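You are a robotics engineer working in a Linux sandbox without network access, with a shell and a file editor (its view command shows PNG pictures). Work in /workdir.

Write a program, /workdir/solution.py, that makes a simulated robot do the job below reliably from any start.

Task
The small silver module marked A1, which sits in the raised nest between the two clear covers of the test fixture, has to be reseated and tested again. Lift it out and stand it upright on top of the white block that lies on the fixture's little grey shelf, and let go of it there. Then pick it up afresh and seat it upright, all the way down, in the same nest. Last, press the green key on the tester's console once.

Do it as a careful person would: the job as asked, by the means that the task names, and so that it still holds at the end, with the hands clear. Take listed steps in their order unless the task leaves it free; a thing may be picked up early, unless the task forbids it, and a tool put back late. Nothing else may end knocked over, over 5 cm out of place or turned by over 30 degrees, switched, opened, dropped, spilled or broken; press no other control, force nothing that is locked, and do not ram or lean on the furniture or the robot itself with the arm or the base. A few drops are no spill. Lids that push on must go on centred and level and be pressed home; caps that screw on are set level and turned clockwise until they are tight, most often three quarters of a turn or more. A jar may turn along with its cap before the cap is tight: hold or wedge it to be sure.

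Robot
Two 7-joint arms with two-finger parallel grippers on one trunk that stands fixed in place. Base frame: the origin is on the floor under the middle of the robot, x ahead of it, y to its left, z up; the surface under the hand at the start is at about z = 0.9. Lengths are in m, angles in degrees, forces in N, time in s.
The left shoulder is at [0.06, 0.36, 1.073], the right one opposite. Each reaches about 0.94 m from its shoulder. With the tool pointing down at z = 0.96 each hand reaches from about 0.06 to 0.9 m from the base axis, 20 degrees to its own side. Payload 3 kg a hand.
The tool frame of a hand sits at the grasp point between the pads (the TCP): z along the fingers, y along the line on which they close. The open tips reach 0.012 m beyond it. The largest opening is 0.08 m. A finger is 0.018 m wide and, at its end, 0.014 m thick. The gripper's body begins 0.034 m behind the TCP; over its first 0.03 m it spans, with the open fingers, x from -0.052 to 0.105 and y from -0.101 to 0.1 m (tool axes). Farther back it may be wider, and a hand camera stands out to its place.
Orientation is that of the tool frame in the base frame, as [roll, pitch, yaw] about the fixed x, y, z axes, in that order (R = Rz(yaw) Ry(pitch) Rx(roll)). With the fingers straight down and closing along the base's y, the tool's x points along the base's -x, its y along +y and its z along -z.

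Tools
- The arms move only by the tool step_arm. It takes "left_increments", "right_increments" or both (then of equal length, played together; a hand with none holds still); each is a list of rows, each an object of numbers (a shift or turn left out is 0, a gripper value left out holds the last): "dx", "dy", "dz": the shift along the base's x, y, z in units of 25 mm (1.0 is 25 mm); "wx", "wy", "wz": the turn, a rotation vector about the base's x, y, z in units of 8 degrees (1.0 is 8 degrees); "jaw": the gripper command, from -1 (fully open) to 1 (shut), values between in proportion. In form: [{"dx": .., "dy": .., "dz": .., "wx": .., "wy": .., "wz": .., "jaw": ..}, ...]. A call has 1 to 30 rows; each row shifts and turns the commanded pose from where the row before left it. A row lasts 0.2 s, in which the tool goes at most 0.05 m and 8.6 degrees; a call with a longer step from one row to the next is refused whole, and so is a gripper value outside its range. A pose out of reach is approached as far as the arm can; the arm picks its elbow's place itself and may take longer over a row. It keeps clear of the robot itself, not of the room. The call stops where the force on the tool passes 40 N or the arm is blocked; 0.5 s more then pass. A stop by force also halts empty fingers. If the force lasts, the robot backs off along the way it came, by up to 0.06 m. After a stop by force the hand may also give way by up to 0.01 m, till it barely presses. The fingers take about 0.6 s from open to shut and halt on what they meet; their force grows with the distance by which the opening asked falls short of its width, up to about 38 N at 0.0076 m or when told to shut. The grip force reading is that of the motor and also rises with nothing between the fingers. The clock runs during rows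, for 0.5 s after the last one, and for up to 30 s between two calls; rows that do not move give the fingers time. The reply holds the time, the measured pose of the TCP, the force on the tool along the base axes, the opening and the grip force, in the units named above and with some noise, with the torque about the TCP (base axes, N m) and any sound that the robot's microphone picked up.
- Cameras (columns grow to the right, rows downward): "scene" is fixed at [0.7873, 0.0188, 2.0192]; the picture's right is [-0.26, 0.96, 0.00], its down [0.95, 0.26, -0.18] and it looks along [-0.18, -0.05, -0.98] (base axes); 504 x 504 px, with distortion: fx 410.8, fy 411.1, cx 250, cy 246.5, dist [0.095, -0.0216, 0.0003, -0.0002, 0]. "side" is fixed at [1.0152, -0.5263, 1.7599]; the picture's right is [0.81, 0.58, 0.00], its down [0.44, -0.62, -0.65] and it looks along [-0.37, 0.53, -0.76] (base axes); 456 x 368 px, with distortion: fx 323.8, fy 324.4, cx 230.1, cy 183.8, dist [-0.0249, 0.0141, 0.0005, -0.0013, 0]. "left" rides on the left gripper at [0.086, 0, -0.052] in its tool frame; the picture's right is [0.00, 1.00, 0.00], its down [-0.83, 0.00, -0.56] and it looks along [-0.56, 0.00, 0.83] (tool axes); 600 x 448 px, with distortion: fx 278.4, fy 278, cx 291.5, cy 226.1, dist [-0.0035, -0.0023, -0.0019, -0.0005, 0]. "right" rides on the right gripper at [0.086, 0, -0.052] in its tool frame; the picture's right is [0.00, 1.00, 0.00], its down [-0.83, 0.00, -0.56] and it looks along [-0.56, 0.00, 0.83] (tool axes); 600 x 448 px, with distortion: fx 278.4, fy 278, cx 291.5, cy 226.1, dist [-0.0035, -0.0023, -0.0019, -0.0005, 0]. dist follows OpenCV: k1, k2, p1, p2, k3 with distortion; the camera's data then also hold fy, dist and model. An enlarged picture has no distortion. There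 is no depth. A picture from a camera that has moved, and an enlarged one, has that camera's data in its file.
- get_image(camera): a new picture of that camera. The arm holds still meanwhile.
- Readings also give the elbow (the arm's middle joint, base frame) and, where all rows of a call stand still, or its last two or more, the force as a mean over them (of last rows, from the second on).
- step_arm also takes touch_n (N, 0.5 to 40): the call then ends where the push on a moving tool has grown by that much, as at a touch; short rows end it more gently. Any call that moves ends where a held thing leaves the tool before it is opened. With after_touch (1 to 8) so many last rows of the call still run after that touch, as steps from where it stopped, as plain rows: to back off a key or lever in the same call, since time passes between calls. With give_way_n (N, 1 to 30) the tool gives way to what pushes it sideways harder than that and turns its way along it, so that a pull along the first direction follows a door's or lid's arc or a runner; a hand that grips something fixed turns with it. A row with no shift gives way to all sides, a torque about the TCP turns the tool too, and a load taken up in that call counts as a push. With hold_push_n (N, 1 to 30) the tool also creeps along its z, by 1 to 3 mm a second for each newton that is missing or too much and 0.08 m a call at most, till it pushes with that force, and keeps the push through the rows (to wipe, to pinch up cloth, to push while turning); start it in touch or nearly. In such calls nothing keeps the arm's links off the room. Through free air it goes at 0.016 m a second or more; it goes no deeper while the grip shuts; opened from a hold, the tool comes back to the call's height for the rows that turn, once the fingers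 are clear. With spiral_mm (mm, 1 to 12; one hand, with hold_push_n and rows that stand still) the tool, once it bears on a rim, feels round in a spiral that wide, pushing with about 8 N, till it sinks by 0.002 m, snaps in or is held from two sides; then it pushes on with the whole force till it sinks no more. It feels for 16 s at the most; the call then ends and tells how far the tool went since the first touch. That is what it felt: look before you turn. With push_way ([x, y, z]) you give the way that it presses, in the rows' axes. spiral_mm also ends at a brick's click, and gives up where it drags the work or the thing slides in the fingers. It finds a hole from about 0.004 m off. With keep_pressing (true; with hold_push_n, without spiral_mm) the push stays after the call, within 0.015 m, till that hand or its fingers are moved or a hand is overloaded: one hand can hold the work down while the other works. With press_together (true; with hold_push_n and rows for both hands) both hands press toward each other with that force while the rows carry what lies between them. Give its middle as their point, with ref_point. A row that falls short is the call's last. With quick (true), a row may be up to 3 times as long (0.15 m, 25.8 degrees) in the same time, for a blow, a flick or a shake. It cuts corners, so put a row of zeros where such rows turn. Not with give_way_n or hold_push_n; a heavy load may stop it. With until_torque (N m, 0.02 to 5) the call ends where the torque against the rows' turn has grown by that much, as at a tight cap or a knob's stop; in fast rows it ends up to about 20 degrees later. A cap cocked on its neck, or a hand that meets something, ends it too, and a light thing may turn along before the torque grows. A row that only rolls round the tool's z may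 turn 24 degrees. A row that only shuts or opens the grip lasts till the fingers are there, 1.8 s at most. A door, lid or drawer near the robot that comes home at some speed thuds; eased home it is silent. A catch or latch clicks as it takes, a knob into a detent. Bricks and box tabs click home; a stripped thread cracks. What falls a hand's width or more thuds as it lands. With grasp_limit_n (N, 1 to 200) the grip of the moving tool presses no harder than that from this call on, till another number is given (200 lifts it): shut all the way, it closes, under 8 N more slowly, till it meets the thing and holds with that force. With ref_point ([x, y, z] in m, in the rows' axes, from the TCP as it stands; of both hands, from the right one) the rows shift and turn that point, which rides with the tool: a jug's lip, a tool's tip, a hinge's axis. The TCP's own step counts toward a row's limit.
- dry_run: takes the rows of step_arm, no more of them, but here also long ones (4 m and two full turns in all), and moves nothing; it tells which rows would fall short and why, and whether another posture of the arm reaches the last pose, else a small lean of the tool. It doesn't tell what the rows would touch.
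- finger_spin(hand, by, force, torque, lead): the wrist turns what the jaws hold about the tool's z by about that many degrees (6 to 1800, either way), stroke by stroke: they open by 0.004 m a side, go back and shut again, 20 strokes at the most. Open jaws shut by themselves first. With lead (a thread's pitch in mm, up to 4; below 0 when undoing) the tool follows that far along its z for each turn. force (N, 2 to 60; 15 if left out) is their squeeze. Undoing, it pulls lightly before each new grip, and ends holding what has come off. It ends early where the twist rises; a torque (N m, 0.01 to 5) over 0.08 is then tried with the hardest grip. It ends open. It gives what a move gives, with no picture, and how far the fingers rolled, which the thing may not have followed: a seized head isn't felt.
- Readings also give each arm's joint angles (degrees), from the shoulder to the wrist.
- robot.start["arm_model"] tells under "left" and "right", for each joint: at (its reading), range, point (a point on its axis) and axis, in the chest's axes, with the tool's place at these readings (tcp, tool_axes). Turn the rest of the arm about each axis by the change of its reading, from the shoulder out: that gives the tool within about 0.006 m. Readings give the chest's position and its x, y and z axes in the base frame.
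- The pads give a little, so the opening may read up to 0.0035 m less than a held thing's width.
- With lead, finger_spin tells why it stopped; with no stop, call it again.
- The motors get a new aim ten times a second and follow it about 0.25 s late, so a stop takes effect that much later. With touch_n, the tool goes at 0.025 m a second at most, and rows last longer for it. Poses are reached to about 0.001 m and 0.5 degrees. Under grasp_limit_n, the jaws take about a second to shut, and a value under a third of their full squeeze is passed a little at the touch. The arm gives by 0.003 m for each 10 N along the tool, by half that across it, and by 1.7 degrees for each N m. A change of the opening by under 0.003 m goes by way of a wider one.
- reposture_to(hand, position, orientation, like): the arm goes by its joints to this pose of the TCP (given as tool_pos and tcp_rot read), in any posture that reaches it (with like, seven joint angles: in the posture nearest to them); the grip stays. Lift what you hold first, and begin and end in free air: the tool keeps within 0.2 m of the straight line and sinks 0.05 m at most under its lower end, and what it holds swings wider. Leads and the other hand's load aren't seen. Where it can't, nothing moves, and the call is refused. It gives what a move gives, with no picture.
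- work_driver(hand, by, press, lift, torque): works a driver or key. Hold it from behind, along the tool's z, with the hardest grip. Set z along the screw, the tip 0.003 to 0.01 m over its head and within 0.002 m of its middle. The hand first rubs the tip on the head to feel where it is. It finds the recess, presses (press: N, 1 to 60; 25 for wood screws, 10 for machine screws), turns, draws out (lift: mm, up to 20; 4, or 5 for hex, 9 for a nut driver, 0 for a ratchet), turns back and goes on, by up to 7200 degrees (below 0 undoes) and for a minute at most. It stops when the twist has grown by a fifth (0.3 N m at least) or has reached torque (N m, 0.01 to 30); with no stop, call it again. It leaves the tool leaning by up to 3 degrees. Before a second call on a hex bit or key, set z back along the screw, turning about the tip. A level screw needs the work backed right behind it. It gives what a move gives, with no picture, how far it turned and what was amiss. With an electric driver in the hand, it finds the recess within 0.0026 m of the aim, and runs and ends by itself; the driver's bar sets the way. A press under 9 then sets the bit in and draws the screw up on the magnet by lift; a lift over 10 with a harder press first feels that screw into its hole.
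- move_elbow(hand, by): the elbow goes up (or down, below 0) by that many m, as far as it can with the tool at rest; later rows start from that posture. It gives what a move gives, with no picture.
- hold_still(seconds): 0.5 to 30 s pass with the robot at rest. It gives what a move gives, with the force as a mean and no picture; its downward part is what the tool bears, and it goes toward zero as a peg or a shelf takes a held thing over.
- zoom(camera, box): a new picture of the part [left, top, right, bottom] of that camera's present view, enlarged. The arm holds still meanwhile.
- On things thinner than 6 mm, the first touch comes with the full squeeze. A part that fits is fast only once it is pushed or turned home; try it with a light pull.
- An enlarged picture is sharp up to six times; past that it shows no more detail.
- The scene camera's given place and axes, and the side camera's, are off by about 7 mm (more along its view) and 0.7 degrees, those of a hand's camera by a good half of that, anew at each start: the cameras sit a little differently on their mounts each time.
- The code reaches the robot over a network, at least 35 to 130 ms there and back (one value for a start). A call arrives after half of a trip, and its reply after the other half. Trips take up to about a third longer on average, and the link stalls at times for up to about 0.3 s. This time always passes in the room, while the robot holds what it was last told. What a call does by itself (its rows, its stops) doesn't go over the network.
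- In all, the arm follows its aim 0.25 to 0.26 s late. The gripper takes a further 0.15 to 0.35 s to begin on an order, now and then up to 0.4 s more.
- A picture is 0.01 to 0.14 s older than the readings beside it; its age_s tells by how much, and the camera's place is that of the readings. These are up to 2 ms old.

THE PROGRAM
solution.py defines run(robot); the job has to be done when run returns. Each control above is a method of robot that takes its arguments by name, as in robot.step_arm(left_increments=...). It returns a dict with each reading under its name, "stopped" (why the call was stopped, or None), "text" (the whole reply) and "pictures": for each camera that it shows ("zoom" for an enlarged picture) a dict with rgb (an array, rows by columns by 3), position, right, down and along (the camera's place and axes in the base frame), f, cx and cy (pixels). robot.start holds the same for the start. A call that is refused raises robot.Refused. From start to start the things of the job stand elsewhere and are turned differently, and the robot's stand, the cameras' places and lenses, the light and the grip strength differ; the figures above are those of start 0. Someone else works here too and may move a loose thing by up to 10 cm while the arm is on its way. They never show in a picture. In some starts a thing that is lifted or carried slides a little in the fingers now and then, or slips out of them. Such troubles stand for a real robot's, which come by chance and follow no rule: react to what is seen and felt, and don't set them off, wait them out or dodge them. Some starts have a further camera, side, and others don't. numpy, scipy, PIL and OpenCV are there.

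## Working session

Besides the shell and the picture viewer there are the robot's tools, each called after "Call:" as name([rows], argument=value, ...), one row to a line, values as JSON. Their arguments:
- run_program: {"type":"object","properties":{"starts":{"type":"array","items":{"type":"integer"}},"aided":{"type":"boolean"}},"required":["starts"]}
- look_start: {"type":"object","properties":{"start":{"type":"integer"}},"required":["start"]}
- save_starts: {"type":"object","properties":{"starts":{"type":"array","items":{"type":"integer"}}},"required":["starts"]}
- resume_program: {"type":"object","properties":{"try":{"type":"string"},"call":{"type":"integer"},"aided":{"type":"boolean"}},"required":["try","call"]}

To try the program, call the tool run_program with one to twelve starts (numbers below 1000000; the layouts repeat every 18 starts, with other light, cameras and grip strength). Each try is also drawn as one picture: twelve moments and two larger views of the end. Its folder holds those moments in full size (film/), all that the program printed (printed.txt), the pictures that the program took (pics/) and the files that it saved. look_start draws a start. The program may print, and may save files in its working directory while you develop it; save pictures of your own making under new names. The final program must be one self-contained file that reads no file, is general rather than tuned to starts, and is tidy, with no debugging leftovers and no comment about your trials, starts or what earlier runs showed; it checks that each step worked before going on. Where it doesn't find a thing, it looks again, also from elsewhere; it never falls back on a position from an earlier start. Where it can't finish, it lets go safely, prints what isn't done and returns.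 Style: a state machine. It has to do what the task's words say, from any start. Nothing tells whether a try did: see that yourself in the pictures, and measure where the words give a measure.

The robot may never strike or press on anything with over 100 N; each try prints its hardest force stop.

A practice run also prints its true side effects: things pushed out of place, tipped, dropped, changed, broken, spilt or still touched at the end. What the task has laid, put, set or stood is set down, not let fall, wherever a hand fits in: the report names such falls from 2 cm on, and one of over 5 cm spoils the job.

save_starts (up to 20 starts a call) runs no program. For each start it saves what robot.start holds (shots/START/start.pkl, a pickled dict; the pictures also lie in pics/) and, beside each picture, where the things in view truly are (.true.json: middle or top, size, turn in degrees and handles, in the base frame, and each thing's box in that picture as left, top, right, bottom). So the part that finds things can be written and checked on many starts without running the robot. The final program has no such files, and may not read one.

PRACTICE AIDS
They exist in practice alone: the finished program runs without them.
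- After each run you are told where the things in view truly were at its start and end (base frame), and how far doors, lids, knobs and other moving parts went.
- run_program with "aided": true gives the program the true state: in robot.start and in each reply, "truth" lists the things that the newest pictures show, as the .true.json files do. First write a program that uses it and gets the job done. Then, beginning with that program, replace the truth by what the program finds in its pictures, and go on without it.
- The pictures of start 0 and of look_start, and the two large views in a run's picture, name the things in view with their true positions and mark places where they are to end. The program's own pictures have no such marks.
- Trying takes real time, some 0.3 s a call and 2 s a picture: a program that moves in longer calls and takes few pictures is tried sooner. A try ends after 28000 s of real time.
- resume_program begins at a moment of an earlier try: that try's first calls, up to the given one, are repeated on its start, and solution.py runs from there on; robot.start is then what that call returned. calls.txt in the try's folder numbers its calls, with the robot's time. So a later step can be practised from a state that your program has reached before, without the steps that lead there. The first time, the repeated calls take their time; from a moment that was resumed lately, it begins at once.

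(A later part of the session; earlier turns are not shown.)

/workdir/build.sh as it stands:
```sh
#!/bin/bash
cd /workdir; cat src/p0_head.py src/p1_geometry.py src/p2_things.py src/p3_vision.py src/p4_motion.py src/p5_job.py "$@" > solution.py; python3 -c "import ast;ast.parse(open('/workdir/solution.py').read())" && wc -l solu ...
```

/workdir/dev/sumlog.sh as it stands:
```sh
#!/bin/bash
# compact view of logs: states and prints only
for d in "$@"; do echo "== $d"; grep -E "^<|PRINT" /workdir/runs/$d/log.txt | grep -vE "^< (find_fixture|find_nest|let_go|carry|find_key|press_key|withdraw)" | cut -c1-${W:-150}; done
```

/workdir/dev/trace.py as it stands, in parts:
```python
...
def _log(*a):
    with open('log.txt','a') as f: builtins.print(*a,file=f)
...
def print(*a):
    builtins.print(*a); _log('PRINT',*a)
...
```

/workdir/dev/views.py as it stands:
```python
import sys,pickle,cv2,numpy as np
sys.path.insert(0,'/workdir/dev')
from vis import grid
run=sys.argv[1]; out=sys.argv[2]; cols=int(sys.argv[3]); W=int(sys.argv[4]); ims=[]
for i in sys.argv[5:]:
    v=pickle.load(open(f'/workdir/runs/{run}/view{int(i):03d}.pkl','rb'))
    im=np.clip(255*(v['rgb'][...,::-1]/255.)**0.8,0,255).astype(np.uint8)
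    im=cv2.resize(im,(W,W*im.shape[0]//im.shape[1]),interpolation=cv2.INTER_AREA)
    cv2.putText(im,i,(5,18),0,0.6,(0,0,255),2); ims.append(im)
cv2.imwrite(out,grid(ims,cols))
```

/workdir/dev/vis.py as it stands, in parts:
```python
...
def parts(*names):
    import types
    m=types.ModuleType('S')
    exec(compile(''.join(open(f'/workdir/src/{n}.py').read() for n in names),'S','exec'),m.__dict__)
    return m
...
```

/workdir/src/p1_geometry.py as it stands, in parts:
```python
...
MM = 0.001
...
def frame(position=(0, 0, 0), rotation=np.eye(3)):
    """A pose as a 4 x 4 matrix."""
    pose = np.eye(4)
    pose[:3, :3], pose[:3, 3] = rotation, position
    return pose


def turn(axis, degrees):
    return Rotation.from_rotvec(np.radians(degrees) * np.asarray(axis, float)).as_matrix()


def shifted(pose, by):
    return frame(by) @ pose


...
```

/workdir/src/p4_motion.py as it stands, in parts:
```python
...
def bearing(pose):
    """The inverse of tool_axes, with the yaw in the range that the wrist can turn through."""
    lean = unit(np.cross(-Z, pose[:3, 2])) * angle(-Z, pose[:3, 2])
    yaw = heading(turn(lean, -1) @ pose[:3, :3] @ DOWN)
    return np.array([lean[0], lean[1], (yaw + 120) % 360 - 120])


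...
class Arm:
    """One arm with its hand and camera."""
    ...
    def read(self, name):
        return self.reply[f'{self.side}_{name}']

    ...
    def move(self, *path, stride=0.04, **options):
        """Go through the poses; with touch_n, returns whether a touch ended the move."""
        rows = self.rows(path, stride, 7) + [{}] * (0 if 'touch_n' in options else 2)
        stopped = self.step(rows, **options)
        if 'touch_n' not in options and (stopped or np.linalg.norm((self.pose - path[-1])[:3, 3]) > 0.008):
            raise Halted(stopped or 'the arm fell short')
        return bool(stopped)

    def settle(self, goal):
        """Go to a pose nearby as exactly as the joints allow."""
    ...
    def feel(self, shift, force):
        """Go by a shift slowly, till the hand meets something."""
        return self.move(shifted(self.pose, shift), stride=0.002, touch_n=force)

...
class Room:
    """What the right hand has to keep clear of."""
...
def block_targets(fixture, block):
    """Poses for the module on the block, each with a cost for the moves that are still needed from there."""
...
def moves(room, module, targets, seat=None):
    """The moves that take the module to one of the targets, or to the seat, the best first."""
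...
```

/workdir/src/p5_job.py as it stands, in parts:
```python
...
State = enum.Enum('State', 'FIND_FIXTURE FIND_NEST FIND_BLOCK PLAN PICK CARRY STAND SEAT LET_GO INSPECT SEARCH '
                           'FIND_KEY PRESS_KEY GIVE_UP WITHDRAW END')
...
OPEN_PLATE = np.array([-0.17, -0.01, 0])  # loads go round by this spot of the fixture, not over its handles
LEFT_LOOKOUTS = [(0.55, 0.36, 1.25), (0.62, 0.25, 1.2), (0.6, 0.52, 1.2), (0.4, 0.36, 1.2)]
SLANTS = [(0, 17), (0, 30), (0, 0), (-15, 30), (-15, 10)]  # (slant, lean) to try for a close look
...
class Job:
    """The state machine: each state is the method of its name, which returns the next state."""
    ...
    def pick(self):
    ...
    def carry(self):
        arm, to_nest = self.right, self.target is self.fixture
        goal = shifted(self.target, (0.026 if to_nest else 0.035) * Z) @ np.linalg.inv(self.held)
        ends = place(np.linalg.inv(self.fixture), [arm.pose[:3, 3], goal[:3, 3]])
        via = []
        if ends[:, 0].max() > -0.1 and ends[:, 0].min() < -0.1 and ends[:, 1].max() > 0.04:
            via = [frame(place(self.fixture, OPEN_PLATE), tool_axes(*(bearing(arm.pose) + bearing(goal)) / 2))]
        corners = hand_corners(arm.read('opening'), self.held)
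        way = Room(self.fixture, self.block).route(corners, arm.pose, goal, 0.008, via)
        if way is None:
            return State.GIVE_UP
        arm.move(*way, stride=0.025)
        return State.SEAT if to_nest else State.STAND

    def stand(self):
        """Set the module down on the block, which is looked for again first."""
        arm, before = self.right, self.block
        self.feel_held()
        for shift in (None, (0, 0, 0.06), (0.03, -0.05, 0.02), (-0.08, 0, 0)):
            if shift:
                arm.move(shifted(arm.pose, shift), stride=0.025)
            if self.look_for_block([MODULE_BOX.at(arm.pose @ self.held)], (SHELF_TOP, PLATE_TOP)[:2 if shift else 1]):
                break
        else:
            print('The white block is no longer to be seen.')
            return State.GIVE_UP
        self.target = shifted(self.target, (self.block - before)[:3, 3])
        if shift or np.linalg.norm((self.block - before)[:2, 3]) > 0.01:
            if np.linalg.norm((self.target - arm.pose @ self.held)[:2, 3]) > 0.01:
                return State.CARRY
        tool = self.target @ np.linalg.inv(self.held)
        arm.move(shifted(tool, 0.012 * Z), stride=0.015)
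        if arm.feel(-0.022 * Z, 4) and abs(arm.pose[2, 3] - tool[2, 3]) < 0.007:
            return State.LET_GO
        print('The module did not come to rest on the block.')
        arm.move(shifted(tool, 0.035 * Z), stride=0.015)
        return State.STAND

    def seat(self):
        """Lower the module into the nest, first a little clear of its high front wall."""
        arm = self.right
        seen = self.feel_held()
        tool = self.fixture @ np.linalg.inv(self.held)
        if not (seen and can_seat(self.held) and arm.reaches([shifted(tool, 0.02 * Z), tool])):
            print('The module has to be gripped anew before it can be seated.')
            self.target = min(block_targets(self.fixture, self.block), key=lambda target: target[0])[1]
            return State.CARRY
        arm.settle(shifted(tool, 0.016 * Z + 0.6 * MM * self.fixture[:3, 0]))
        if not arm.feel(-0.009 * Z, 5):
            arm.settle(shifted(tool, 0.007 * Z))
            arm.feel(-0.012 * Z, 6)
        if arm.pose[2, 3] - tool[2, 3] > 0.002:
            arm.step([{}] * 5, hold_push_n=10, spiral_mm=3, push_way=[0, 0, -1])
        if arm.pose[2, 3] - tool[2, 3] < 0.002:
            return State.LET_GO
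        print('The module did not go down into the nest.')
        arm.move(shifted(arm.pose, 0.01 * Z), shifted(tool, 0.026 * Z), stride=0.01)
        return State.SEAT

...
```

Call:
run_program(starts=[0,5,17,2,3,4])

```text
start 0: the program ran to its end; ended at 135 s after 77 calls; force stops 0; side effects: none; picture: runs/013_start0/film.png
truly, at the start (base frame, m): small silver module middle [0.848, -0.329, 0.96], turned 90.0 degrees; white setting block middle [0.649, -0.179, 0.964], turned 90.0 degrees; green test key middle [0.792, 0.315, 0.963], slid to -0.0 (shut 0.0, open 0.004); small silver module middle [0.647, 0.218, 0.918], turned 87.0 degrees; small silver module middle [0.647, 0.273, 0.918], turned 89.0 degrees
truly, at the end (base frame, m): small silver module middle [0.847, -0.33, 0.96], turned 90.0 degrees; white setting block middle [0.649, -0.179, 0.964], turned 90.0 degrees; green test key middle [0.792, 0.315, 0.963], slid to -0.0 (shut 0.0, open 0.004); small silver module middle [0.647, 0.383, 0.918], turned 93.0 degrees; small silver module middle [0.647, 0.328, 0.918], turned 91.0 degrees; small silver module middle [0.647, 0.273, 0.918], turned 89.0 degrees; small silver module middle [0.707, 0.328, 0.918], turned 92.0 degrees; black module tray middle [0.677, 0.3, 0.906], turned 90.0 degrees; green circuit board middle [0.648, 0.481, 0.91], turned 93.0 degrees; small silver module middle [0.647, 0.218, 0.918], turned 87.0 degrees; small silver module middle [0.707, 0.273, 0.918], turned 90.0 degrees; blue program key middle [0.792, 0.263, 0.963], slid to -0.0 (shut 0.0, open 0.004); small silver module middle [0.707, 0.218, 0.918], turned 88.0 degrees; green circuit board middle [0.648, 0.555, 0.91], turned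 94.0 degrees; yellow insulation key middle [0.792, 0.211, 0.963], slid to -0.0 (shut 0.0, open 0.004); blue board tray middle [0.677, 0.555, 0.904], turned 90.0 degrees
truly, parts that move: green test key slides from 0 (shut) to 4 (open) mm: -0 at the start, -0 to 4 on the way, -0 at the end; blue program key slides from 0 (shut) to 4 (open) mm: -0 at the start, -0 to -0 on the way, -0 at the end; yellow insulation key slides from 0 (shut) to 4 (open) mm: -0 at the start, -0 to -0 on the way, -0 at the end; insulation test cover turns from 0 (shut) to 100 (open) degrees: -0 at the start, -0 to -0 on the way, -0 at the end; programming cover turns from 0 (shut) to 100 (open) degrees: -0 at the start, -0 to -0 on the way, -0 at the end; test probe slides from 0 (shut) to 12 (open) mm: -0 at the start, -0 to -0 on the way, -0 at the end; right clamp bar turns from -3 (shut) to 90 (open) degrees: -1 at the start, -1 to -1 on the way, -1 at the end; right clamp lever turns from 0 (shut) to 59 (open) degrees: -0 at the start, -0 to -0 on the way, -0 at the end
The module is reseated and the green key pressed.

start 5: the program ran to its end; ended at 133 s after 72 calls; force stops 0; side effects: none; picture: runs/013_start5/film.png
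truly, at the start (base frame, m): small silver module middle [0.898, -0.329, 0.96], turned 90.0 degrees; white setting block middle [0.698, -0.171, 0.964], turned 3.0 degrees; green test key middle [0.842, 0.315, 0.963], slid to -0.0 (shut 0.0, open 0.004); right clamp lever middle [0.815, -0.08, 0.957], turned to -0.0 degrees (shut 0.0, open 59.0); right clamp bar middle [0.815, -0.104, 0.917], turned to -1.0 degrees (shut -3.0, open 90.0); small silver module middle [0.681, 0.273, 0.918], turned 89.0 degrees; small silver module middle [0.681, 0.328, 0.918], turned 91.0 degrees; small silver module middle [0.681, 0.218, 0.918], turned 87.0 degrees; small silver module middle [0.681, 0.383, 0.918], turned 93.0 degrees; insulation test cover middle [0.885, -0.226, 0.932], turned to -0.0 degrees (shut 0.0, open 100.0)
truly, at the end (base frame, m): small silver module middle [0.897, -0.33, 0.96], turned 90.0 degrees; white setting block middle [0.698, -0.171, 0.964], turned 3.0 degrees; green test key middle [0.842, 0.315, 0.963], slid to -0.0 (shut 0.0, open 0.004); small silver module middle [0.681, 0.383, 0.918], turned 93.0 degrees; small silver module middle [0.681, 0.328, 0.918], turned 91.0 degrees; small silver module middle [0.681, 0.273, 0.918], turned 89.0 degrees; small silver module middle [0.681, 0.218, 0.918], turned 87.0 degrees; small silver module middle [0.741, 0.328, 0.918], turned 92.0 degrees; green circuit board middle [0.682, 0.481, 0.91], turned 93.0 degrees; black module tray middle [0.711, 0.3, 0.906], turned 90.0 degrees; small silver module middle [0.741, 0.273, 0.918], turned 90.0 degrees; right clamp lever middle [0.815, -0.08, 0.957], turned to -0.0 degrees (shut 0.0, open 59.0); small silver module middle [0.741, 0.218, 0.918], turned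 88.0 degrees; green circuit board middle [0.682, 0.555, 0.91], turned 94.0 degrees; blue program key middle [0.842, 0.263, 0.963], slid to -0.0 (shut 0.0, open 0.004); right clamp bar middle [0.815, -0.104, 0.917], turned to -1.0 degrees (shut -3.0, open 90.0)
truly, parts that move: green test key slides from 0 (shut) to 4 (open) mm: -0 at the start, -0 to 4 on the way, -0 at the end; right clamp lever turns from 0 (shut) to 59 (open) degrees: -0 at the start, -0 to -0 on the way, -0 at the end; right clamp bar turns from -3 (shut) to 90 (open) degrees: -1 at the start, -1 to -1 on the way, -1 at the end; insulation test cover turns from 0 (shut) to 100 (open) degrees: -0 at the start, -0 to -0 on the way, -0 at the end; blue program key slides from 0 (shut) to 4 (open) mm: -0 at the start, -0 to -0 on the way, -0 at the end; programming cover turns from 0 (shut) to 100 (open) degrees: -0 at the start, -0 to -0 on the way, -0 at the end; test probe slides from 0 (shut) to 12 (open) mm: -0 at the start, -0 to -0 on the way, -0 at the end; left clamp bar turns from -3 (shut) to 90 (open) degrees: -1.7 at the start, -1.7 to -1.7 on the way, -1.7 at the end
The module is reseated and the green key pressed.

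start 17: the program ran to its end; ended at 127 s after 72 calls; force stops 0; side effects: none; picture: runs/013_start17/film.png
truly, at the start (base frame, m): small silver module middle [0.848, -0.279, 0.96], turned 90.0 degrees; white setting block middle [0.645, -0.151, 0.964], turned 92.0 degrees; green test key middle [0.792, 0.365, 0.963], slid to -0.0 (shut 0.0, open 0.004); small silver module middle [0.655, 0.323, 0.918], turned 89.0 degrees; small silver module middle [0.655, 0.268, 0.918], turned 87.0 degrees; small silver module middle [0.655, 0.378, 0.918], turned 91.0 degrees; small silver module middle [0.655, 0.433, 0.918], turned 93.0 degrees; small silver module middle [0.715, 0.323, 0.918], turned 90.0 degrees; small silver module middle [0.715, 0.268, 0.918], turned 88.0 degrees; black module tray middle [0.685, 0.35, 0.906], turned 90.0 degrees; blue program key middle [0.792, 0.313, 0.963], slid to -0.0 (shut 0.0, open 0.004); yellow insulation key middle [0.792, 0.261, 0.963], slid to -0.0 (shut 0.0, open 0.004); small silver module middle [0.715, 0.378, 0.918], turned 92.0 degrees; white reset key middle [0.792, 0.209, 0.963], slid to -0.0 (shut 0.0, open 0.004); red emergency stop middle [0.797, 0.144, 0.986], slid to 0.0 (shut 0.0, open 0.008); test voltage dial middle [0.858, 0.286, 0.965], turned to 45.0 degrees (shut 0.0, open 90.0)
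truly, at the end (base frame, m): small silver module middle [0.847, -0.279, 0.96], turned 90.0 degrees; white setting block middle [0.645, -0.151, 0.964], turned 92.0 degrees; green test key middle [0.792, 0.365, 0.963], slid to -0.0 (shut 0.0, open 0.004); small silver module middle [0.655, 0.378, 0.918], turned 91.0 degrees; small silver module middle [0.655, 0.323, 0.918], turned 89.0 degrees; small silver module middle [0.655, 0.433, 0.918], turned 93.0 degrees; small silver module middle [0.655, 0.268, 0.918], turned 87.0 degrees; black module tray middle [0.685, 0.35, 0.906], turned 90.0 degrees; small silver module middle [0.715, 0.378, 0.918], turned 92.0 degrees; small silver module middle [0.715, 0.323, 0.918], turned 90.0 degrees; blue program key middle [0.792, 0.313, 0.963], slid to -0.0 (shut 0.0, open 0.004); small silver module middle [0.715, 0.268, 0.918], turned 88.0 degrees; yellow insulation key middle [0.792, 0.261, 0.963], slid to -0.0 (shut 0.0, open 0.004); green circuit board middle [0.656, 0.531, 0.91], turned 93.0 degrees; white reset key middle [0.792, 0.209, 0.963], slid to -0.0 (shut 0.0, open 0.004); main switch middle [0.858, 0.358, 0.965], turned to 90.0 degrees (shut 0.0, open 90.0)
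truly, parts that move: green test key slides from 0 (shut) to 4 (open) mm: -0 at the start, -0 to 4 on the way, -0 at the end; blue program key slides from 0 (shut) to 4 (open) mm: -0 at the start, -0 to -0 on the way, -0 at the end; yellow insulation key slides from 0 (shut) to 4 (open) mm: -0 at the start, -0 to -0 on the way, -0 at the end; white reset key slides from 0 (shut) to 4 (open) mm: -0 at the start, -0 to -0 on the way, -0 at the end; red emergency stop slides from 0 (shut) to 8 (open) mm: 0 at the start, 0 to 0 on the way, 0 at the end; test voltage dial turns from 0 (shut) to 90 (open) degrees: 45 at the start, 45 to 45 on the way, 45 at the end; main switch turns from 0 (shut) to 90 (open) degrees: 90 at the start, 90 to 90 on the way, 90 at the end; insulation test cover turns from 0 (shut) to 100 (open) degrees: -0 at the start, -0 to -0 on the way, -0 at the end
The module is reseated and the green key pressed.

start 2: the program ran to its end; ended at 286 s after 179 calls; force stops 0; side effects: none; picture: runs/013_start2/film.png
truly, at the start (base frame, m): small silver module middle [0.848, -0.329, 0.96], turned 90.0 degrees; white setting block middle [0.649, -0.18, 0.964], turned 90.0 degrees; green test key middle [0.792, 0.315, 0.963], slid to -0.0 (shut 0.0, open 0.004); small silver module middle [0.605, 0.304, 0.918], turned 89.0 degrees; small silver module middle [0.605, 0.249, 0.918], turned 87.0 degrees; small silver module middle [0.605, 0.359, 0.918], turned 91.0 degrees; small silver module middle [0.665, 0.305, 0.918], turned 90.0 degrees; small silver module middle [0.665, 0.249, 0.918], turned 88.0 degrees; black module tray middle [0.635, 0.332, 0.906], turned 90.0 degrees; small silver module middle [0.665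, 0.36, 0.918], turned 92.0 degrees; small silver module middle [0.605, 0.415, 0.918], turned 93.0 degrees; blue program key middle [0.792, 0.263, 0.963], slid to -0.0 (shut 0.0, open 0.004); yellow insulation key middle [0.792, 0.211, 0.963], slid to -0.0 (shut 0.0, open 0.004); white reset key middle [0.792, 0.159, 0.963], slid to -0.0 (shut 0.0, open 0.004); green circuit board middle [0.606, 0.513, 0.91], turned 93.0 degrees; red emergency stop middle [0.797, 0.094, 0.986], slid to 0.0 (shut 0.0, open 0.008)
truly, at the end (base frame, m): small silver module middle [0.847, -0.329, 0.96], turned 90.0 degrees; white setting block middle [0.649, -0.18, 0.964], turned 90.0 degrees; green test key middle [0.792, 0.315, 0.963], slid to -0.0 (shut 0.0, open 0.004); small silver module middle [0.605, 0.359, 0.918], turned 91.0 degrees; small silver module middle [0.605, 0.415, 0.918], turned 93.0 degrees; small silver module middle [0.605, 0.304, 0.918], turned 89.0 degrees; small silver module middle [0.665, 0.36, 0.918], turned 92.0 degrees; small silver module middle [0.605, 0.249, 0.918], turned 87.0 degrees; small silver module middle [0.665, 0.305, 0.918], turned 90.0 degrees; black module tray middle [0.635, 0.332, 0.906], turned 90.0 degrees; small silver module middle [0.665, 0.249, 0.918], turned 88.0 degrees; green circuit board middle [0.606, 0.513, 0.91], turned 93.0 degrees; blue program key middle [0.792, 0.263, 0.963], slid to -0.0 (shut 0.0, open 0.004); yellow insulation key middle [0.792, 0.211, 0.963], slid to -0.0 (shut 0.0, open 0.004); green circuit board middle [0.606, 0.587, 0.91], turned 94.0 degrees; main switch middle [0.858, 0.308, 0.965], turned to 90.0 degrees (shut 0.0, open 90.0)
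truly, parts that move: green test key slides from 0 (shut) to 4 (open) mm: -0 at the start, -0 to 4 on the way, -0 at the end; blue program key slides from 0 (shut) to 4 (open) mm: -0 at the start, -0 to -0 on the way, -0 at the end; yellow insulation key slides from 0 (shut) to 4 (open) mm: -0 at the start, -0 to -0 on the way, -0 at the end; white reset key slides from 0 (shut) to 4 (open) mm: -0 at the start, -0 to -0 on the way, -0 at the end; red emergency stop slides from 0 (shut) to 8 (open) mm: 0 at the start, 0 to 0 on the way, 0 at the end; main switch turns from 0 (shut) to 90 (open) degrees: 90 at the start, 90 to 90 on the way, 90 at the end; insulation test cover turns from 0 (shut) to 100 (open) degrees: -0 at the start, -0 to -0 on the way, -0 at the end; programming cover turns from 0 (shut) to 100 (open) degrees: -0 at the start, -0 to -0 on the way, -0 at the end
The module slipped out of the fingers.
The module slipped out of the fingers.
SEARCH was cut short: stopped in row 2 (right hand): the held thing left the tool; the commanded pose is now the measured one
The module slipped out of the fingers.
The module is reseated and the green key pressed.

start 3: the program ran to its end; ended at 136 s after 78 calls; force stops 0; side effects: none; picture: runs/013_start3/film.png
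truly, at the start (base frame, m): small silver module middle [0.848, -0.329, 0.96], turned 90.0 degrees; white setting block middle [0.649, -0.18, 0.964], turned 90.0 degrees; green test key middle [0.792, 0.315, 0.963], slid to -0.0 (shut 0.0, open 0.004); small silver module middle [0.648, 0.272, 0.918], turned 89.0 degrees; small silver module middle [0.648, 0.327, 0.918], turned 91.0 degrees; right clamp lever middle [0.765, -0.08, 0.957], turned to -0.0 degrees (shut 0.0, open 59.0); small silver module middle [0.648, 0.217, 0.918], turned 87.0 degrees; insulation test cover middle [0.835, -0.227, 0.932], turned to -0.0 degrees (shut 0.0, open 100.0); small silver module middle [0.648, 0.382, 0.918], turned 93.0 degrees; green earth wire middle [0.882, -0.366, 0.958]; black module tray middle [0.678, 0.3, 0.906], turned 90.0 degrees; right clamp bar middle [0.765, -0.104, 0.917], turned to -1.0 degrees (shut -3.0, open 90.0); small silver module middle [0.708, 0.272, 0.918], turned 90.0 degrees; small silver module middle [0.708, 0.327, 0.918], turned 92.0 degrees; programming cover middle [0.837, -0.432, 0.933], turned to -0.0 degrees (shut 0.0, open 100.0); small silver module middle [0.708, 0.217, 0.918], turned 88.0 degrees
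truly, at the end (base frame, m): small silver module middle [0.847, -0.329, 0.96], turned 90.0 degrees; white setting block middle [0.649, -0.18, 0.964], turned 90.0 degrees; green test key middle [0.792, 0.315, 0.963], slid to -0.0 (shut 0.0, open 0.004); small silver module middle [0.648, 0.382, 0.918], turned 93.0 degrees; small silver module middle [0.648, 0.327, 0.918], turned 91.0 degrees; small silver module middle [0.648, 0.272, 0.918], turned 89.0 degrees; small silver module middle [0.708, 0.327, 0.918], turned 92.0 degrees; black module tray middle [0.678, 0.3, 0.906], turned 90.0 degrees; small silver module middle [0.648, 0.217, 0.918], turned 87.0 degrees; green circuit board middle [0.649, 0.481, 0.91], turned 93.0 degrees; small silver module middle [0.708, 0.272, 0.918], turned 90.0 degrees; blue program key middle [0.792, 0.263, 0.963], slid to -0.0 (shut 0.0, open 0.004); small silver module middle [0.708, 0.217, 0.918], turned 88.0 degrees; yellow insulation key middle [0.792, 0.211, 0.963], slid to -0.0 (shut 0.0, open 0.004); right clamp lever middle [0.765, -0.08, 0.957], turned to -0.0 degrees (shut 0.0, open 59.0); green circuit board middle [0.649, 0.555, 0.91], turned 94.0 degrees
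truly, parts that move: green test key slides from 0 (shut) to 4 (open) mm: -0 at the start, -0 to 4 on the way, -0 at the end; right clamp lever turns from 0 (shut) to 59 (open) degrees: -0 at the start, -0 to -0 on the way, -0 at the end; insulation test cover turns from 0 (shut) to 100 (open) degrees: -0 at the start, -0 to -0 on the way, -0 at the end; right clamp bar turns from -3 (shut) to 90 (open) degrees: -1 at the start, -1 to -1 on the way, -1 at the end; programming cover turns from 0 (shut) to 100 (open) degrees: -0 at the start, -0 to -0 on the way, -0 at the end; blue program key slides from 0 (shut) to 4 (open) mm: -0 at the start, -0 to -0 on the way, -0 at the end; yellow insulation key slides from 0 (shut) to 4 (open) mm: -0 at the start, -0 to -0 on the way, -0 at the end; test probe slides from 0 (shut) to 12 (open) mm: -0 at the start, -0 to -0 on the way, -0 at the end
The module is reseated and the green key pressed.

start 4: the program ran to its end; ended at 135 s after 74 calls; force stops 0; side effects: none; picture: runs/013_start4/film.png
truly, at the start (base frame, m): small silver module middle [0.848, -0.329, 0.96], turned 90.0 degrees; white setting block middle [0.649, -0.179, 0.964], turned 90.0 degrees; green test key middle [0.792, 0.315, 0.963], slid to -0.0 (shut 0.0, open 0.004); small silver module middle [0.605, 0.243, 0.918], turned 87.0 degrees; small silver module middle [0.605, 0.298, 0.918], turned 89.0 degrees; right clamp lever middle [0.765, -0.08, 0.957], turned to -0.0 degrees (shut 0.0, open 59.0); small silver module middle [0.665, 0.243, 0.918], turned 88.0 degrees; small silver module middle [0.605, 0.353, 0.918], turned 91.0 degrees; small silver module middle [0.665, 0.298, 0.918], turned 90.0 degrees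; black module tray middle [0.635, 0.325, 0.906], turned 90.0 degrees; yellow insulation key middle [0.792, 0.211, 0.963], slid to -0.0 (shut 0.0, open 0.004); small silver module middle [0.665, 0.353, 0.918], turned 92.0 degrees; right clamp bar middle [0.765, -0.104, 0.917], turned to -1.0 degrees (shut -3.0, open 90.0); red emergency stop middle [0.797, 0.094, 0.986], slid to 0.0 (shut 0.0, open 0.008); white reset key middle [0.792, 0.159, 0.963], slid to -0.0 (shut 0.0, open 0.004); insulation test cover middle [0.835, -0.226, 0.932], turned to -0.0 degrees (shut 0.0, open 100.0)
truly, at the end (base frame, m): small silver module middle [0.847, -0.329, 0.96], turned 90.0 degrees; white setting block middle [0.649, -0.179, 0.964], turned 90.0 degrees; green test key middle [0.792, 0.315, 0.963], slid to -0.0 (shut 0.0, open 0.004); small silver module middle [0.605, 0.353, 0.918], turned 91.0 degrees; small silver module middle [0.605, 0.408, 0.918], turned 93.0 degrees; small silver module middle [0.605, 0.298, 0.918], turned 89.0 degrees; small silver module middle [0.665, 0.353, 0.918], turned 92.0 degrees; small silver module middle [0.605, 0.243, 0.918], turned 87.0 degrees; small silver module middle [0.665, 0.298, 0.918], turned 90.0 degrees; black module tray middle [0.635, 0.325, 0.906], turned 90.0 degrees; small silver module middle [0.665, 0.243, 0.918], turned 88.0 degrees; green circuit board middle [0.606, 0.506, 0.91], turned 93.0 degrees; right clamp lever middle [0.765, -0.08, 0.957], turned to -0.0 degrees (shut 0.0, open 59.0); blue program key middle [0.792, 0.263, 0.963], slid to -0.0 (shut 0.0, open 0.004); yellow insulation key middle [0.792, 0.211, 0.963], slid to -0.0 (shut 0.0, open 0.004); right clamp bar middle [0.765, -0.104, 0.917],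 turned to -1.0 degrees (shut -3.0, open 90.0)
truly, parts that move: green test key slides from 0 (shut) to 4 (open) mm: -0 at the start, -0 to 4 on the way, -0 at the end; right clamp lever turns from 0 (shut) to 59 (open) degrees: -0 at the start, -0 to -0 on the way, -0 at the end; yellow insulation key slides from 0 (shut) to 4 (open) mm: -0 at the start, -0 to -0 on the way, -0 at the end; right clamp bar turns from -3 (shut) to 90 (open) degrees: -1 at the start, -1 to -1 on the way, -1 at the end; red emergency stop slides from 0 (shut) to 8 (open) mm: 0 at the start, 0 to 0 on the way, 0 at the end; white reset key slides from 0 (shut) to 4 (open) mm: -0 at the start, -0 to -0 on the way, -0 at the end; insulation test cover turns from 0 (shut) to 100 (open) degrees: -0 at the start, -0 to -0 on the way, -0 at the end; blue program key slides from 0 (shut) to 4 (open) mm: -0 at the start, -0 to -0 on the way, -0 at the end
The module is reseated and the green key pressed.
```

```bash
cd /workdir && W=170 dev/sumlog.sh 013_start2 && grep -B4 -A3 "PRINT" runs/013_start2/log.txt | cut -c1-190 | head -60
```

```text
== 013_start2
< find_block PLAN 10s [ 648.9 -179.   972.1][ 0.   0.  90.6]
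< plan PICK 3s cost 3.16 pick [  0. -17. 180.] open 0.045 esc [0. 0. 0.] put [  0. -17. 180.] target [ 648.5 -179.   972.6][0.  0.  0.3]
< pick CARRY 13s 
< stand LET_GO 15s [ 653.  -179.2  973.1][ 0.   0.  90.4] held [ 1.5 -0.3 21.7][-179.7  -16.4   -0.2] at [ 653.1 -180.8  974.5][-0.1 -0.1  0.2]
< inspect PLAN 2s [ 653.4 -180.1  976.1][0.  0.  0.1]
< plan PICK 1s cost 0.16 pick [  0. -17. 180.] open 0.045 esc [0. 0. 0.] put [  0. -17. 180.] target [ 847.9 -329.1  947.7][0.  0.  0.3]
< pick CARRY 12s 
PRINT The module slipped out of the fingers.
< search FIND_BLOCK 16s [ 654.5 -334.7  903.5][0.7 0.  1.1]
< find_block PLAN 7s [ 649.3 -179.2  972.6][ 0.   0.  90.7]
< plan PICK 2s cost 0.96 pick [  1. -17. 161.] open 0.055 esc [0. 0. 0.] put [  0. -17. 180.] target [ 847.9 -329.1  947.7][0.  0.  0.3]
PRINT The module slipped out of the fingers.
PRINT SEARCH was cut short: stopped in row 2 (right hand): the held thing left the tool; the commanded pose is now the measured one
< search FIND_BLOCK 13s [ 659.5 -336.1  902.7][  0.2  -0.1 -17.1]
< find_block PLAN 7s [ 649.4 -179.   972.7][ 0.   0.  90.6]
< plan PICK 2s cost 0.96 pick [ -5. -16. 143.] open 0.055 esc [0. 0. 0.] put [  0. -17. 180.] target [ 847.9 -329.1  947.7][0.  0.  0.3]
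PRINT The module slipped out of the fingers.
< search FIND_BLOCK 14s [ 665.2 -331.8  902.6][ -0.4  -0.4 -35.3]
< find_block PLAN 6s [ 649.3 -179.2  972.6][ 0.   0.  90.6]
< plan PICK 2s cost 0.96 pick [-10. -14. 125.] open 0.055 esc [0. 0. 0.] put [  0. -17. 180.] target [ 847.9 -329.1  947.7][0.  0.  0.3]
< pick CARRY 11s 
< seat LET_GO 15s held [ 2.1  0.2 23.8][ 1.795e+02 -1.850e+01 -1.000e-01] at [ 0.3 -0.9  0.9][-0.1  0.1 -0.4]
< inspect PLAN 2s [ 850.9 -329.6  950.4][ 0.4 -7.9  0.2]
< plan PICK 1s cost 0.25 pick [  0. -25. 180.] open 0.045 esc [0. 0. 0.] put [  0. -17. 180.] target [ 847.9 -329.1  947.7][0.  0.  0.3]
< pick CARRY 11s 
< seat LET_GO 12s held [-0.9  0.3 21.5][ 1.79e+02 -1.79e+01  1.00e-01] at [ 0.1  0.2 -0.1][-0.1 -0.4  0.1]
< inspect FIND_KEY 2s [ 848.  -329.6  948.2][0.  0.  0.3]
PRINT The module is reseated and the green key pressed.
   step right 4  [ 647.1 -179.5 1016.4] [ -0. -17. 180.] F [1.0, -0.6, -0.8] op 0.0243  
< pick CARRY 12s 
> carry t 81.7
   step right 18  [ 841.  -328.2 1001.3] [ -0. -17. 180.] F [0.3, -0.5, -0.2] op 0.0 stopped in row 17 (right hand): the held thing left the tool; the commanded pose is now the measured one 
PRINT The module slipped out of the fingers.
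> search t 85.7
   step right 5  [ 842.6 -328.  1040.7] [ -0. -17. 180.] F [0.6, 0.8, 0.0] op 0.0  
   step right 5  [ 842.6 -328.1 1040.7] [ -0. -17. 180.] F [0.4, -0.8, -0.2] op 0.0801  
--
   step right 5  [ 639.  -335.4  952.2] [  1. -17. 161.] F [0.1, -0.4, 0.2] op 0.0552  
   step right 15 {'touch_n': 6} [ 649.1 -335.2  925.5] [  1. -17. 161.] F [0.8, 0.1, -0.5] op 0.0552  
   step right 5  [ 649.2 -335.2  925.3] [  1. -17. 161.] F [-0.6, 0.3, 0.6] op 0.0249  
   step right 5  [ 649.  -334.9  944.7] [  1. -17. 161.] F [-0.4, 0.0, -0.7] op 0.0  
PRINT The module slipped out of the fingers.
> search t 121.0
   step right 5  [ 649.  -335.2  945.8] [  1. -17. 161.] F [-0.2, 0.2, -0.1] op 0.0 stopped in row 2 (right hand): the held thing left the tool; the commanded pose is now the measured one 
PRINT SEARCH was cut short: stopped in row 2 (right hand): the held thing left the tool; the commanded pose is now the measured one
   step right 6  [ 648.3 -334.7  975.4] [  1. -17. 161.] F [-0.2, 0.0, 1.2] op 0.0  
> search t 123.7
   step right 5  [ 648.7 -333.9 1013.9] [  1. -17. 161.] F [0.6, 0.6, -0.2] op 0.0  
--
   step right 3  [ 644.6 -332.6  952.5] [ -5. -17. 142.] F [-0.3, 0.2, 0.7] op 0.0549  
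   step right 15 {'touch_n': 6} [ 654.2 -335.4  924.9] [ -5. -17. 143.] F [0.6, -0.4, 0.5] op 0.0549  
   step right 5  [ 654.2 -335.2  925. ] [ -5. -16. 143.] F [0.0, 0.6, 0.0] op 0.0244  
   step right 5  [ 654.2 -335.3  944.6] [ -5. -16. 143.] F [0.5, 0.1, -0.3] op 0.0001 stopped in row 5 (right hand): the held thing left the tool; the commanded pose is now the measured one 
PRINT The module slipped out of the fingers.
> search t 162.2
   step right 5  [ 653.4 -335.2  983.9] [ -5. -16. 143.] F [0.7, -0.6, 0.4] op 0.0001  
   step right 5  [ 653.4 -335.2  983.9] [ -5. -16. 143.] F [0.5, -0.2, -0.4] op 0.0803  
--
< press_key WITHDRAW 7s 
> withdraw t 260.4
   step left 11  [ 549.5  360.  1250.6] [ 0. -0. -0.] F [-0.4, -0.2, 0.2] op 0.0001  
< withdraw END 2s 
PRINT The module is reseated and the green key pressed.
```

```bash
cd /workdir && for s in 0 5 17 3 4; do grep -E "^< (stand|seat|inspect)|spiral" runs/013_start$s/log.txt | cut -c1-170; echo; done
```

```text
< stand LET_GO 15s [ 649.1 -179.3  972.5][ 0.   0.  89.9] held [-0.8 -0.1 22.7][179.6 -17.7   0.4] at [ 649.2 -179.2  973.6][ 0.   0.3 -0.3]
< inspect PLAN 2s [ 649.3 -179.8  974.3][ 0.   0.  -0.3]
< seat LET_GO 13s held [-0.8 -0.3 22.4][179.5 -17.1   0.5] at [-0.2 -0.8 -0.4][ 0.2  0.1 -0. ]
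< inspect FIND_KEY 3s [ 847.8 -330.5  947.5][ 0.   0.  -0.2]

< stand LET_GO 13s [ 698.1 -170.7  971.5][0.  0.  2.6] held [-1.9 -0.1 24.3][179.7 -19.8   0.2] at [ 698.  -171.7  973.5][ 0.3  0.2 -0.2]
< inspect PLAN 1s [ 698.4 -172.3  974.5][ 0.   0.  -0.1]
< seat LET_GO 16s held [ 0.3 -0.4 23.8][-180.   -17.1   -0.5] at [ 0.6  0.2 -0.4][0.3 0.1 0.4]
< inspect FIND_KEY 2s [ 898.8 -330.   947.6][0.  0.  0.5]

< stand LET_GO 16s [ 645.3 -151.   972.8][ 0.   0.  91.8] held [ 1.1  0.1 23.5][179.7 -17.4  -0.2] at [ 644.  -150.5  974. ][-0.1  0.3  0.5]
< inspect PLAN 2s [ 644.2 -151.   974.5][0.  0.  0.4]
< seat LET_GO 16s held [ 0.3  0.1 23.3][179.6 -16.3  -0. ] at [ 0.9 -0.1 -0.5][-0.3 -0.5 -0.2]
< inspect FIND_KEY 2s [ 848.8 -279.7  947.7][0. 0. 0.]

< stand LET_GO 13s [ 648.2 -179.7  972.5][ 0.   0.  90.2] held [ 0.3  0.1 22.2][-179.6  -17.3    0.2] at [ 648.7 -179.8  973.8][-0.2 -0.1 -0. ]
< inspect PLAN 2s [ 648.9 -179.5  974.2][0.  0.  0.1]
< seat LET_GO 18s held [ 0.8  0.3 23.7][-179.2  -17.2    0. ] at [ 0.5  0.7 -0.2][ 0.2 -0.1 -0. ]
< inspect FIND_KEY 2s [ 848.  -328.2  947.5][0. 0. 0.]

< stand LET_GO 12s [ 648.8 -178.8  973. ][ 0.  0. 90.] held [ 0.7 -0.4 21.5][179.9 -17.6   0.2] at [ 648.  -179.4  974.3][ 0.1  0.1 -0.1]
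< inspect PLAN 2s [ 648.2 -179.5  974.7][ 0.  0. -0.]
< seat LET_GO 14s held [-1.5 -0.1 23.3][179.8 -17.7   0.3] at [-0.3  0.3  0.3][-0.1  0.1 -0.2]
< inspect FIND_KEY 2s [ 847.1 -328.3  948.5][ 0.   0.  -0.3]
```

```bash
cd /workdir && grep -n -A14 "^> seat" runs/013_start2/log.txt | head -16 | cut -c1-140; awk '$2>95 && $2<126' runs/013_start2/calls.txt | tr '\n' ';'; cat > dev/t12.py <<'EOF'
import sys; sys.path.insert(0,'/workdir/dev')
from vis import *
import itertools
S=parts('p0_head','p1_geometry','p2_things','p3_vision','p4_motion')
fx=S.frame([.8479,-.3291,.9477],S.turn(S.Z,.3)); bl=S.frame([.6493,-.1792,.9726],S.turn(S.Z,90.7))
m=S.frame([.6545,-.3347,.9035],S.turn(S.Z,1.1)@S.turn(S.X,.7))
for mv in itertools.islice(S.moves(S.Room(fx,bl),m,S.block_targets(fx,bl),fx),6):
    print(round(mv.cost,2),np.round(S.bearing(mv.pick)),mv.opening,mv.escape,np.round(mv.pick[:3,3]*1000))
EOF
echo; python3 dev/t12.py
```

```text
186:> seat t 202.9
187-   picture 32
188-   module [ 851.2 -327.7  973. ][-0.6  1.3  0.5] 0.78
189-   step right 4  [ 838.9 -329.9  988.2] [  1. -19. 180.] F [0.3, 1.9, 4.0] op 0.0247  
190-   step right 3  [ 838.2 -329.5  985.6] [  0. -19. 180.] F [-1.8, -1.0, 3.7] op 0.0247  
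191-   step right 3  [ 838.9 -329.6  985.6] [  0. -19. 180.] F [-1.4, -1.4, 4.1] op 0.0247  
192-   step right 3  [ 839.1 -329.6  985.6] [  1. -19. 180.] F [-0.8, -1.8, 4.0] op 0.0247  
193-   step right 5 {'touch_n': 5} [ 838.6 -329.4  977.3] [  1. -19. 180.] F [-1.7, -0.5, 3.8] op 0.0248  
194-   step right 3  [ 838.5 -328.4  976.1] [  0. -18. 180.] F [-1.9, 0.2, 4.5] op 0.0249  
195-   step right 3  [ 838.2 -328.3  975.9] [  1. -18. 180.] F [0.5, 0.7, 2.9] op 0.0249  
196-   step right 3  [ 838.7 -328.9  976.1] [  1. -18. 180.] F [-1.4, -0.1, 2.3] op 0.0249  
197-   step right 7 {'touch_n': 6} [ 838.7 -329.9  970.5] [  0. -18. 180.] F [0.4, -0.3, 1.3] op 0.0249 stopped in row 7 (right hand): the f
198-< seat LET_GO 15s held [ 2.1  0.2 23.8][ 1.795e+02 -1.850e+01 -1.000e-01] at [ 0.3 -0.9  0.9][-0.1  0.1 -0.4]
199-> let_go t 216.1
200-   step right 5  [ 838.7 -329.9  970.5] [  0. -18. 180.] F [0.0, 0.0, -0.3] op 0.0431  
--
64 95.4 s dry_run;65 99.0 s step_arm;66 99.1 s zoom;67 100.3 s dry_run;68 103.9 s step_arm;69 104.0 s zoom;70 107.4 s dry_run;71 109.4 s step_arm;72 111.4 s step_arm;73 111.5 s zoom;74 113.6 s step_arm;75 117.2 s step_arm;76 119.4 s step_arm;77 121.0 s step_arm;78 121.8 s step_arm;79 123.7 s step_arm;80 125.2 s step_arm;
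0.96 [  1. -17. 161.] 0.055 [0. 0. 0.] [ 648. -335.  925.]
1.01 [  1. -17. 181.] 0.045 [0. 0. 0.] [ 647. -335.  929.]
1.61 [  1. -17. 181.] 0.045 [0. 0. 0.] [ 655. -335.  932.]
1.81 [  1. -17. 161.] 0.055 [0. 0. 0.] [ 647. -335.  929.]
1.81 [  1. -17. 201.] 0.055 [0. 0. 0.] [ 647. -335.  929.]
1.97 [ 12. -12. 203.] 0.055 [0. 0. 0.] [ 648. -335.  925.]
```

```bash
cd /workdir && sed -n 170,186p runs/013_start2/log.txt | cut -c1-130; python3 dev/views.py 013_start2 tmp/v.png 3 400 17 23 29 32 33 35
```

```text
> plan t 180.8
< plan PICK 2s cost 0.96 pick [-10. -14. 125.] open 0.055 esc [0. 0. 0.] put [  0. -17. 180.] target [ 847.9 -329.1  947.7][0.  0.
> pick t 180.8
   step right 11  [ 647.9 -319.4  968.8] [-10. -14. 125.] F [-0.4, -0.5, 0.3] op 0.0803  
   step right 5  [ 647.9 -319.4  968.9] [-10. -14. 125.] F [0.5, -0.7, 0.3] op 0.0554  
   picture 31
   module [ 664.9 -331.8  902.7][ -0.6   0.9 -35.3] 0.79
   step right 4  [ 651.5 -322.3  953.7] [-10. -14. 125.] F [0.5, 0.8, 0.1] op 0.0554  
   step right 3  [ 653.1 -322.5  952.2] [-11. -14. 125.] F [-0.1, 0.4, 1.3] op 0.0554  
   step right 15 {'touch_n': 6} [ 661.  -329.6  924.8] [-10. -14. 125.] F [-0.2, -0.2, -0.8] op 0.0554  
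   step right 5  [ 661.  -329.6  925.1] [-10. -14. 125.] F [0.7, 0.0, 1.1] op 0.0247  
   step right 5  [ 660.5 -329.6  945. ] [-10. -14. 125.] F [0.0, -1.0, -1.1] op 0.0247  
< pick CARRY 11s 
> carry t 199.3
   step right 15  [ 842.1 -327.5  995.1] [  0. -17. 180.] F [0.4, 0.1, -1.4] op 0.0247  
< carry SEAT 5s 
> seat t 202.9
```

View /workdir/tmp/v.png

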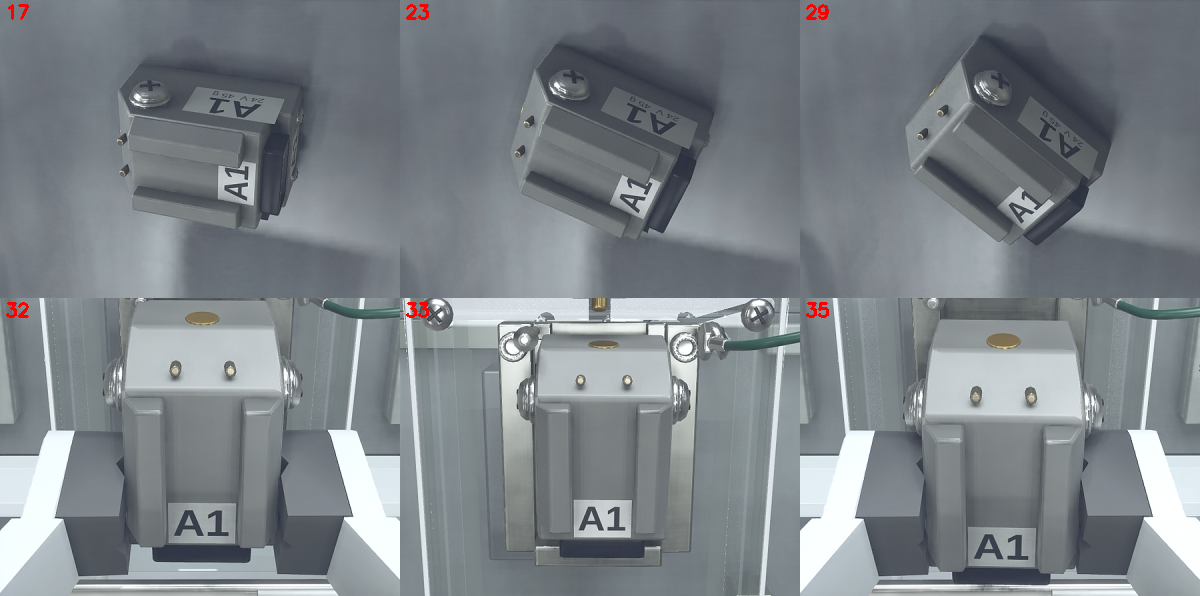

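```bash
cd /workdir && python3 - <<'EOF'
p='src/p5_job.py'; s=open(p).read()
s=s.replace("""        arm, to_nest = self.right, self.target is self.fixture
        goal = shifted(self.target, (0.026 if to_nest else 0.035) * Z) @ np.linalg.inv(self.held)
""","""        arm = self.right
        goal = shifted(self.target, HOVER * Z) @ np.linalg.inv(self.held)
""")
s=s.replace("return State.SEAT if to_nest else State.STAND","return State.SEAT if self.target is self.fixture else State.STAND")
s=s.replace("arm.move(shifted(tool, 0.035 * Z), stride=0.015)\n        return State.STAND","arm.move(shifted(tool, HOVER * Z), stride=0.015)\n        return State.STAND")
s=s.replace("""        arm.settle(shifted(tool, 0.016 * Z + 0.6 * MM * self.fixture[:3, 0]))
        if not arm.feel(-0.009 * Z, 5):
""","""        arm.settle(shifted(tool, 0.031 * Z + 0.4 * MM * self.fixture[:3, 0]))
        if not arm.feel(-0.024 * Z, 4):
""")
s=s.replace("shifted(tool, 0.026 * Z), stride=0.01)","shifted(tool, HOVER * Z), stride=0.01)")
s=s.replace("LEFT_LOOKOUTS =","HOVER = 0.036  # how high over its target the module is checked; the nest's pins end below that\nLEFT_LOOKOUTS =",1)
open(p,'w').write(s)
EOF
cat > dev/drop.py <<'EOF'


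# ---- development only: let the module go somewhere on a carry
_rng=np.random.default_rng(int(_time.time()*1000)%100000)
_D=dict(carry=int(_rng.integers(1,3)),at=_rng.uniform(0,0.9),n=0,armed=False)
_carry=Job.carry
def _carry2(self):
    _D['n']+=1; _D['armed']=_D['n']==_D['carry']
    try: return _carry(self)
    finally: _D['armed']=False
Job.carry=_carry2
_step3=Arm.step
def _step4(self,rows,**k):
    if _D['armed'] and self.holding:
        _D['armed']=False; i=max(0,int(_D['at']*(len(rows)-2))-1)
        rows=[dict(r) for r in rows]+[{},{},{}]; rows[i]['jaw']=1-2*0.030/0.08; rows[i+4]['jaw']=1.0
        _log('PRINT forced drop in carry',_D['carry'],'row',i,'of',len(rows)-5)
        _step3(self,rows,**k); self.holding=False; raise Dropped
    return _step3(self,rows,**k)
Arm.step=_step4
EOF
./build.sh dev/trace.py dev/drop.py
```

```text
1251 solution.py
```

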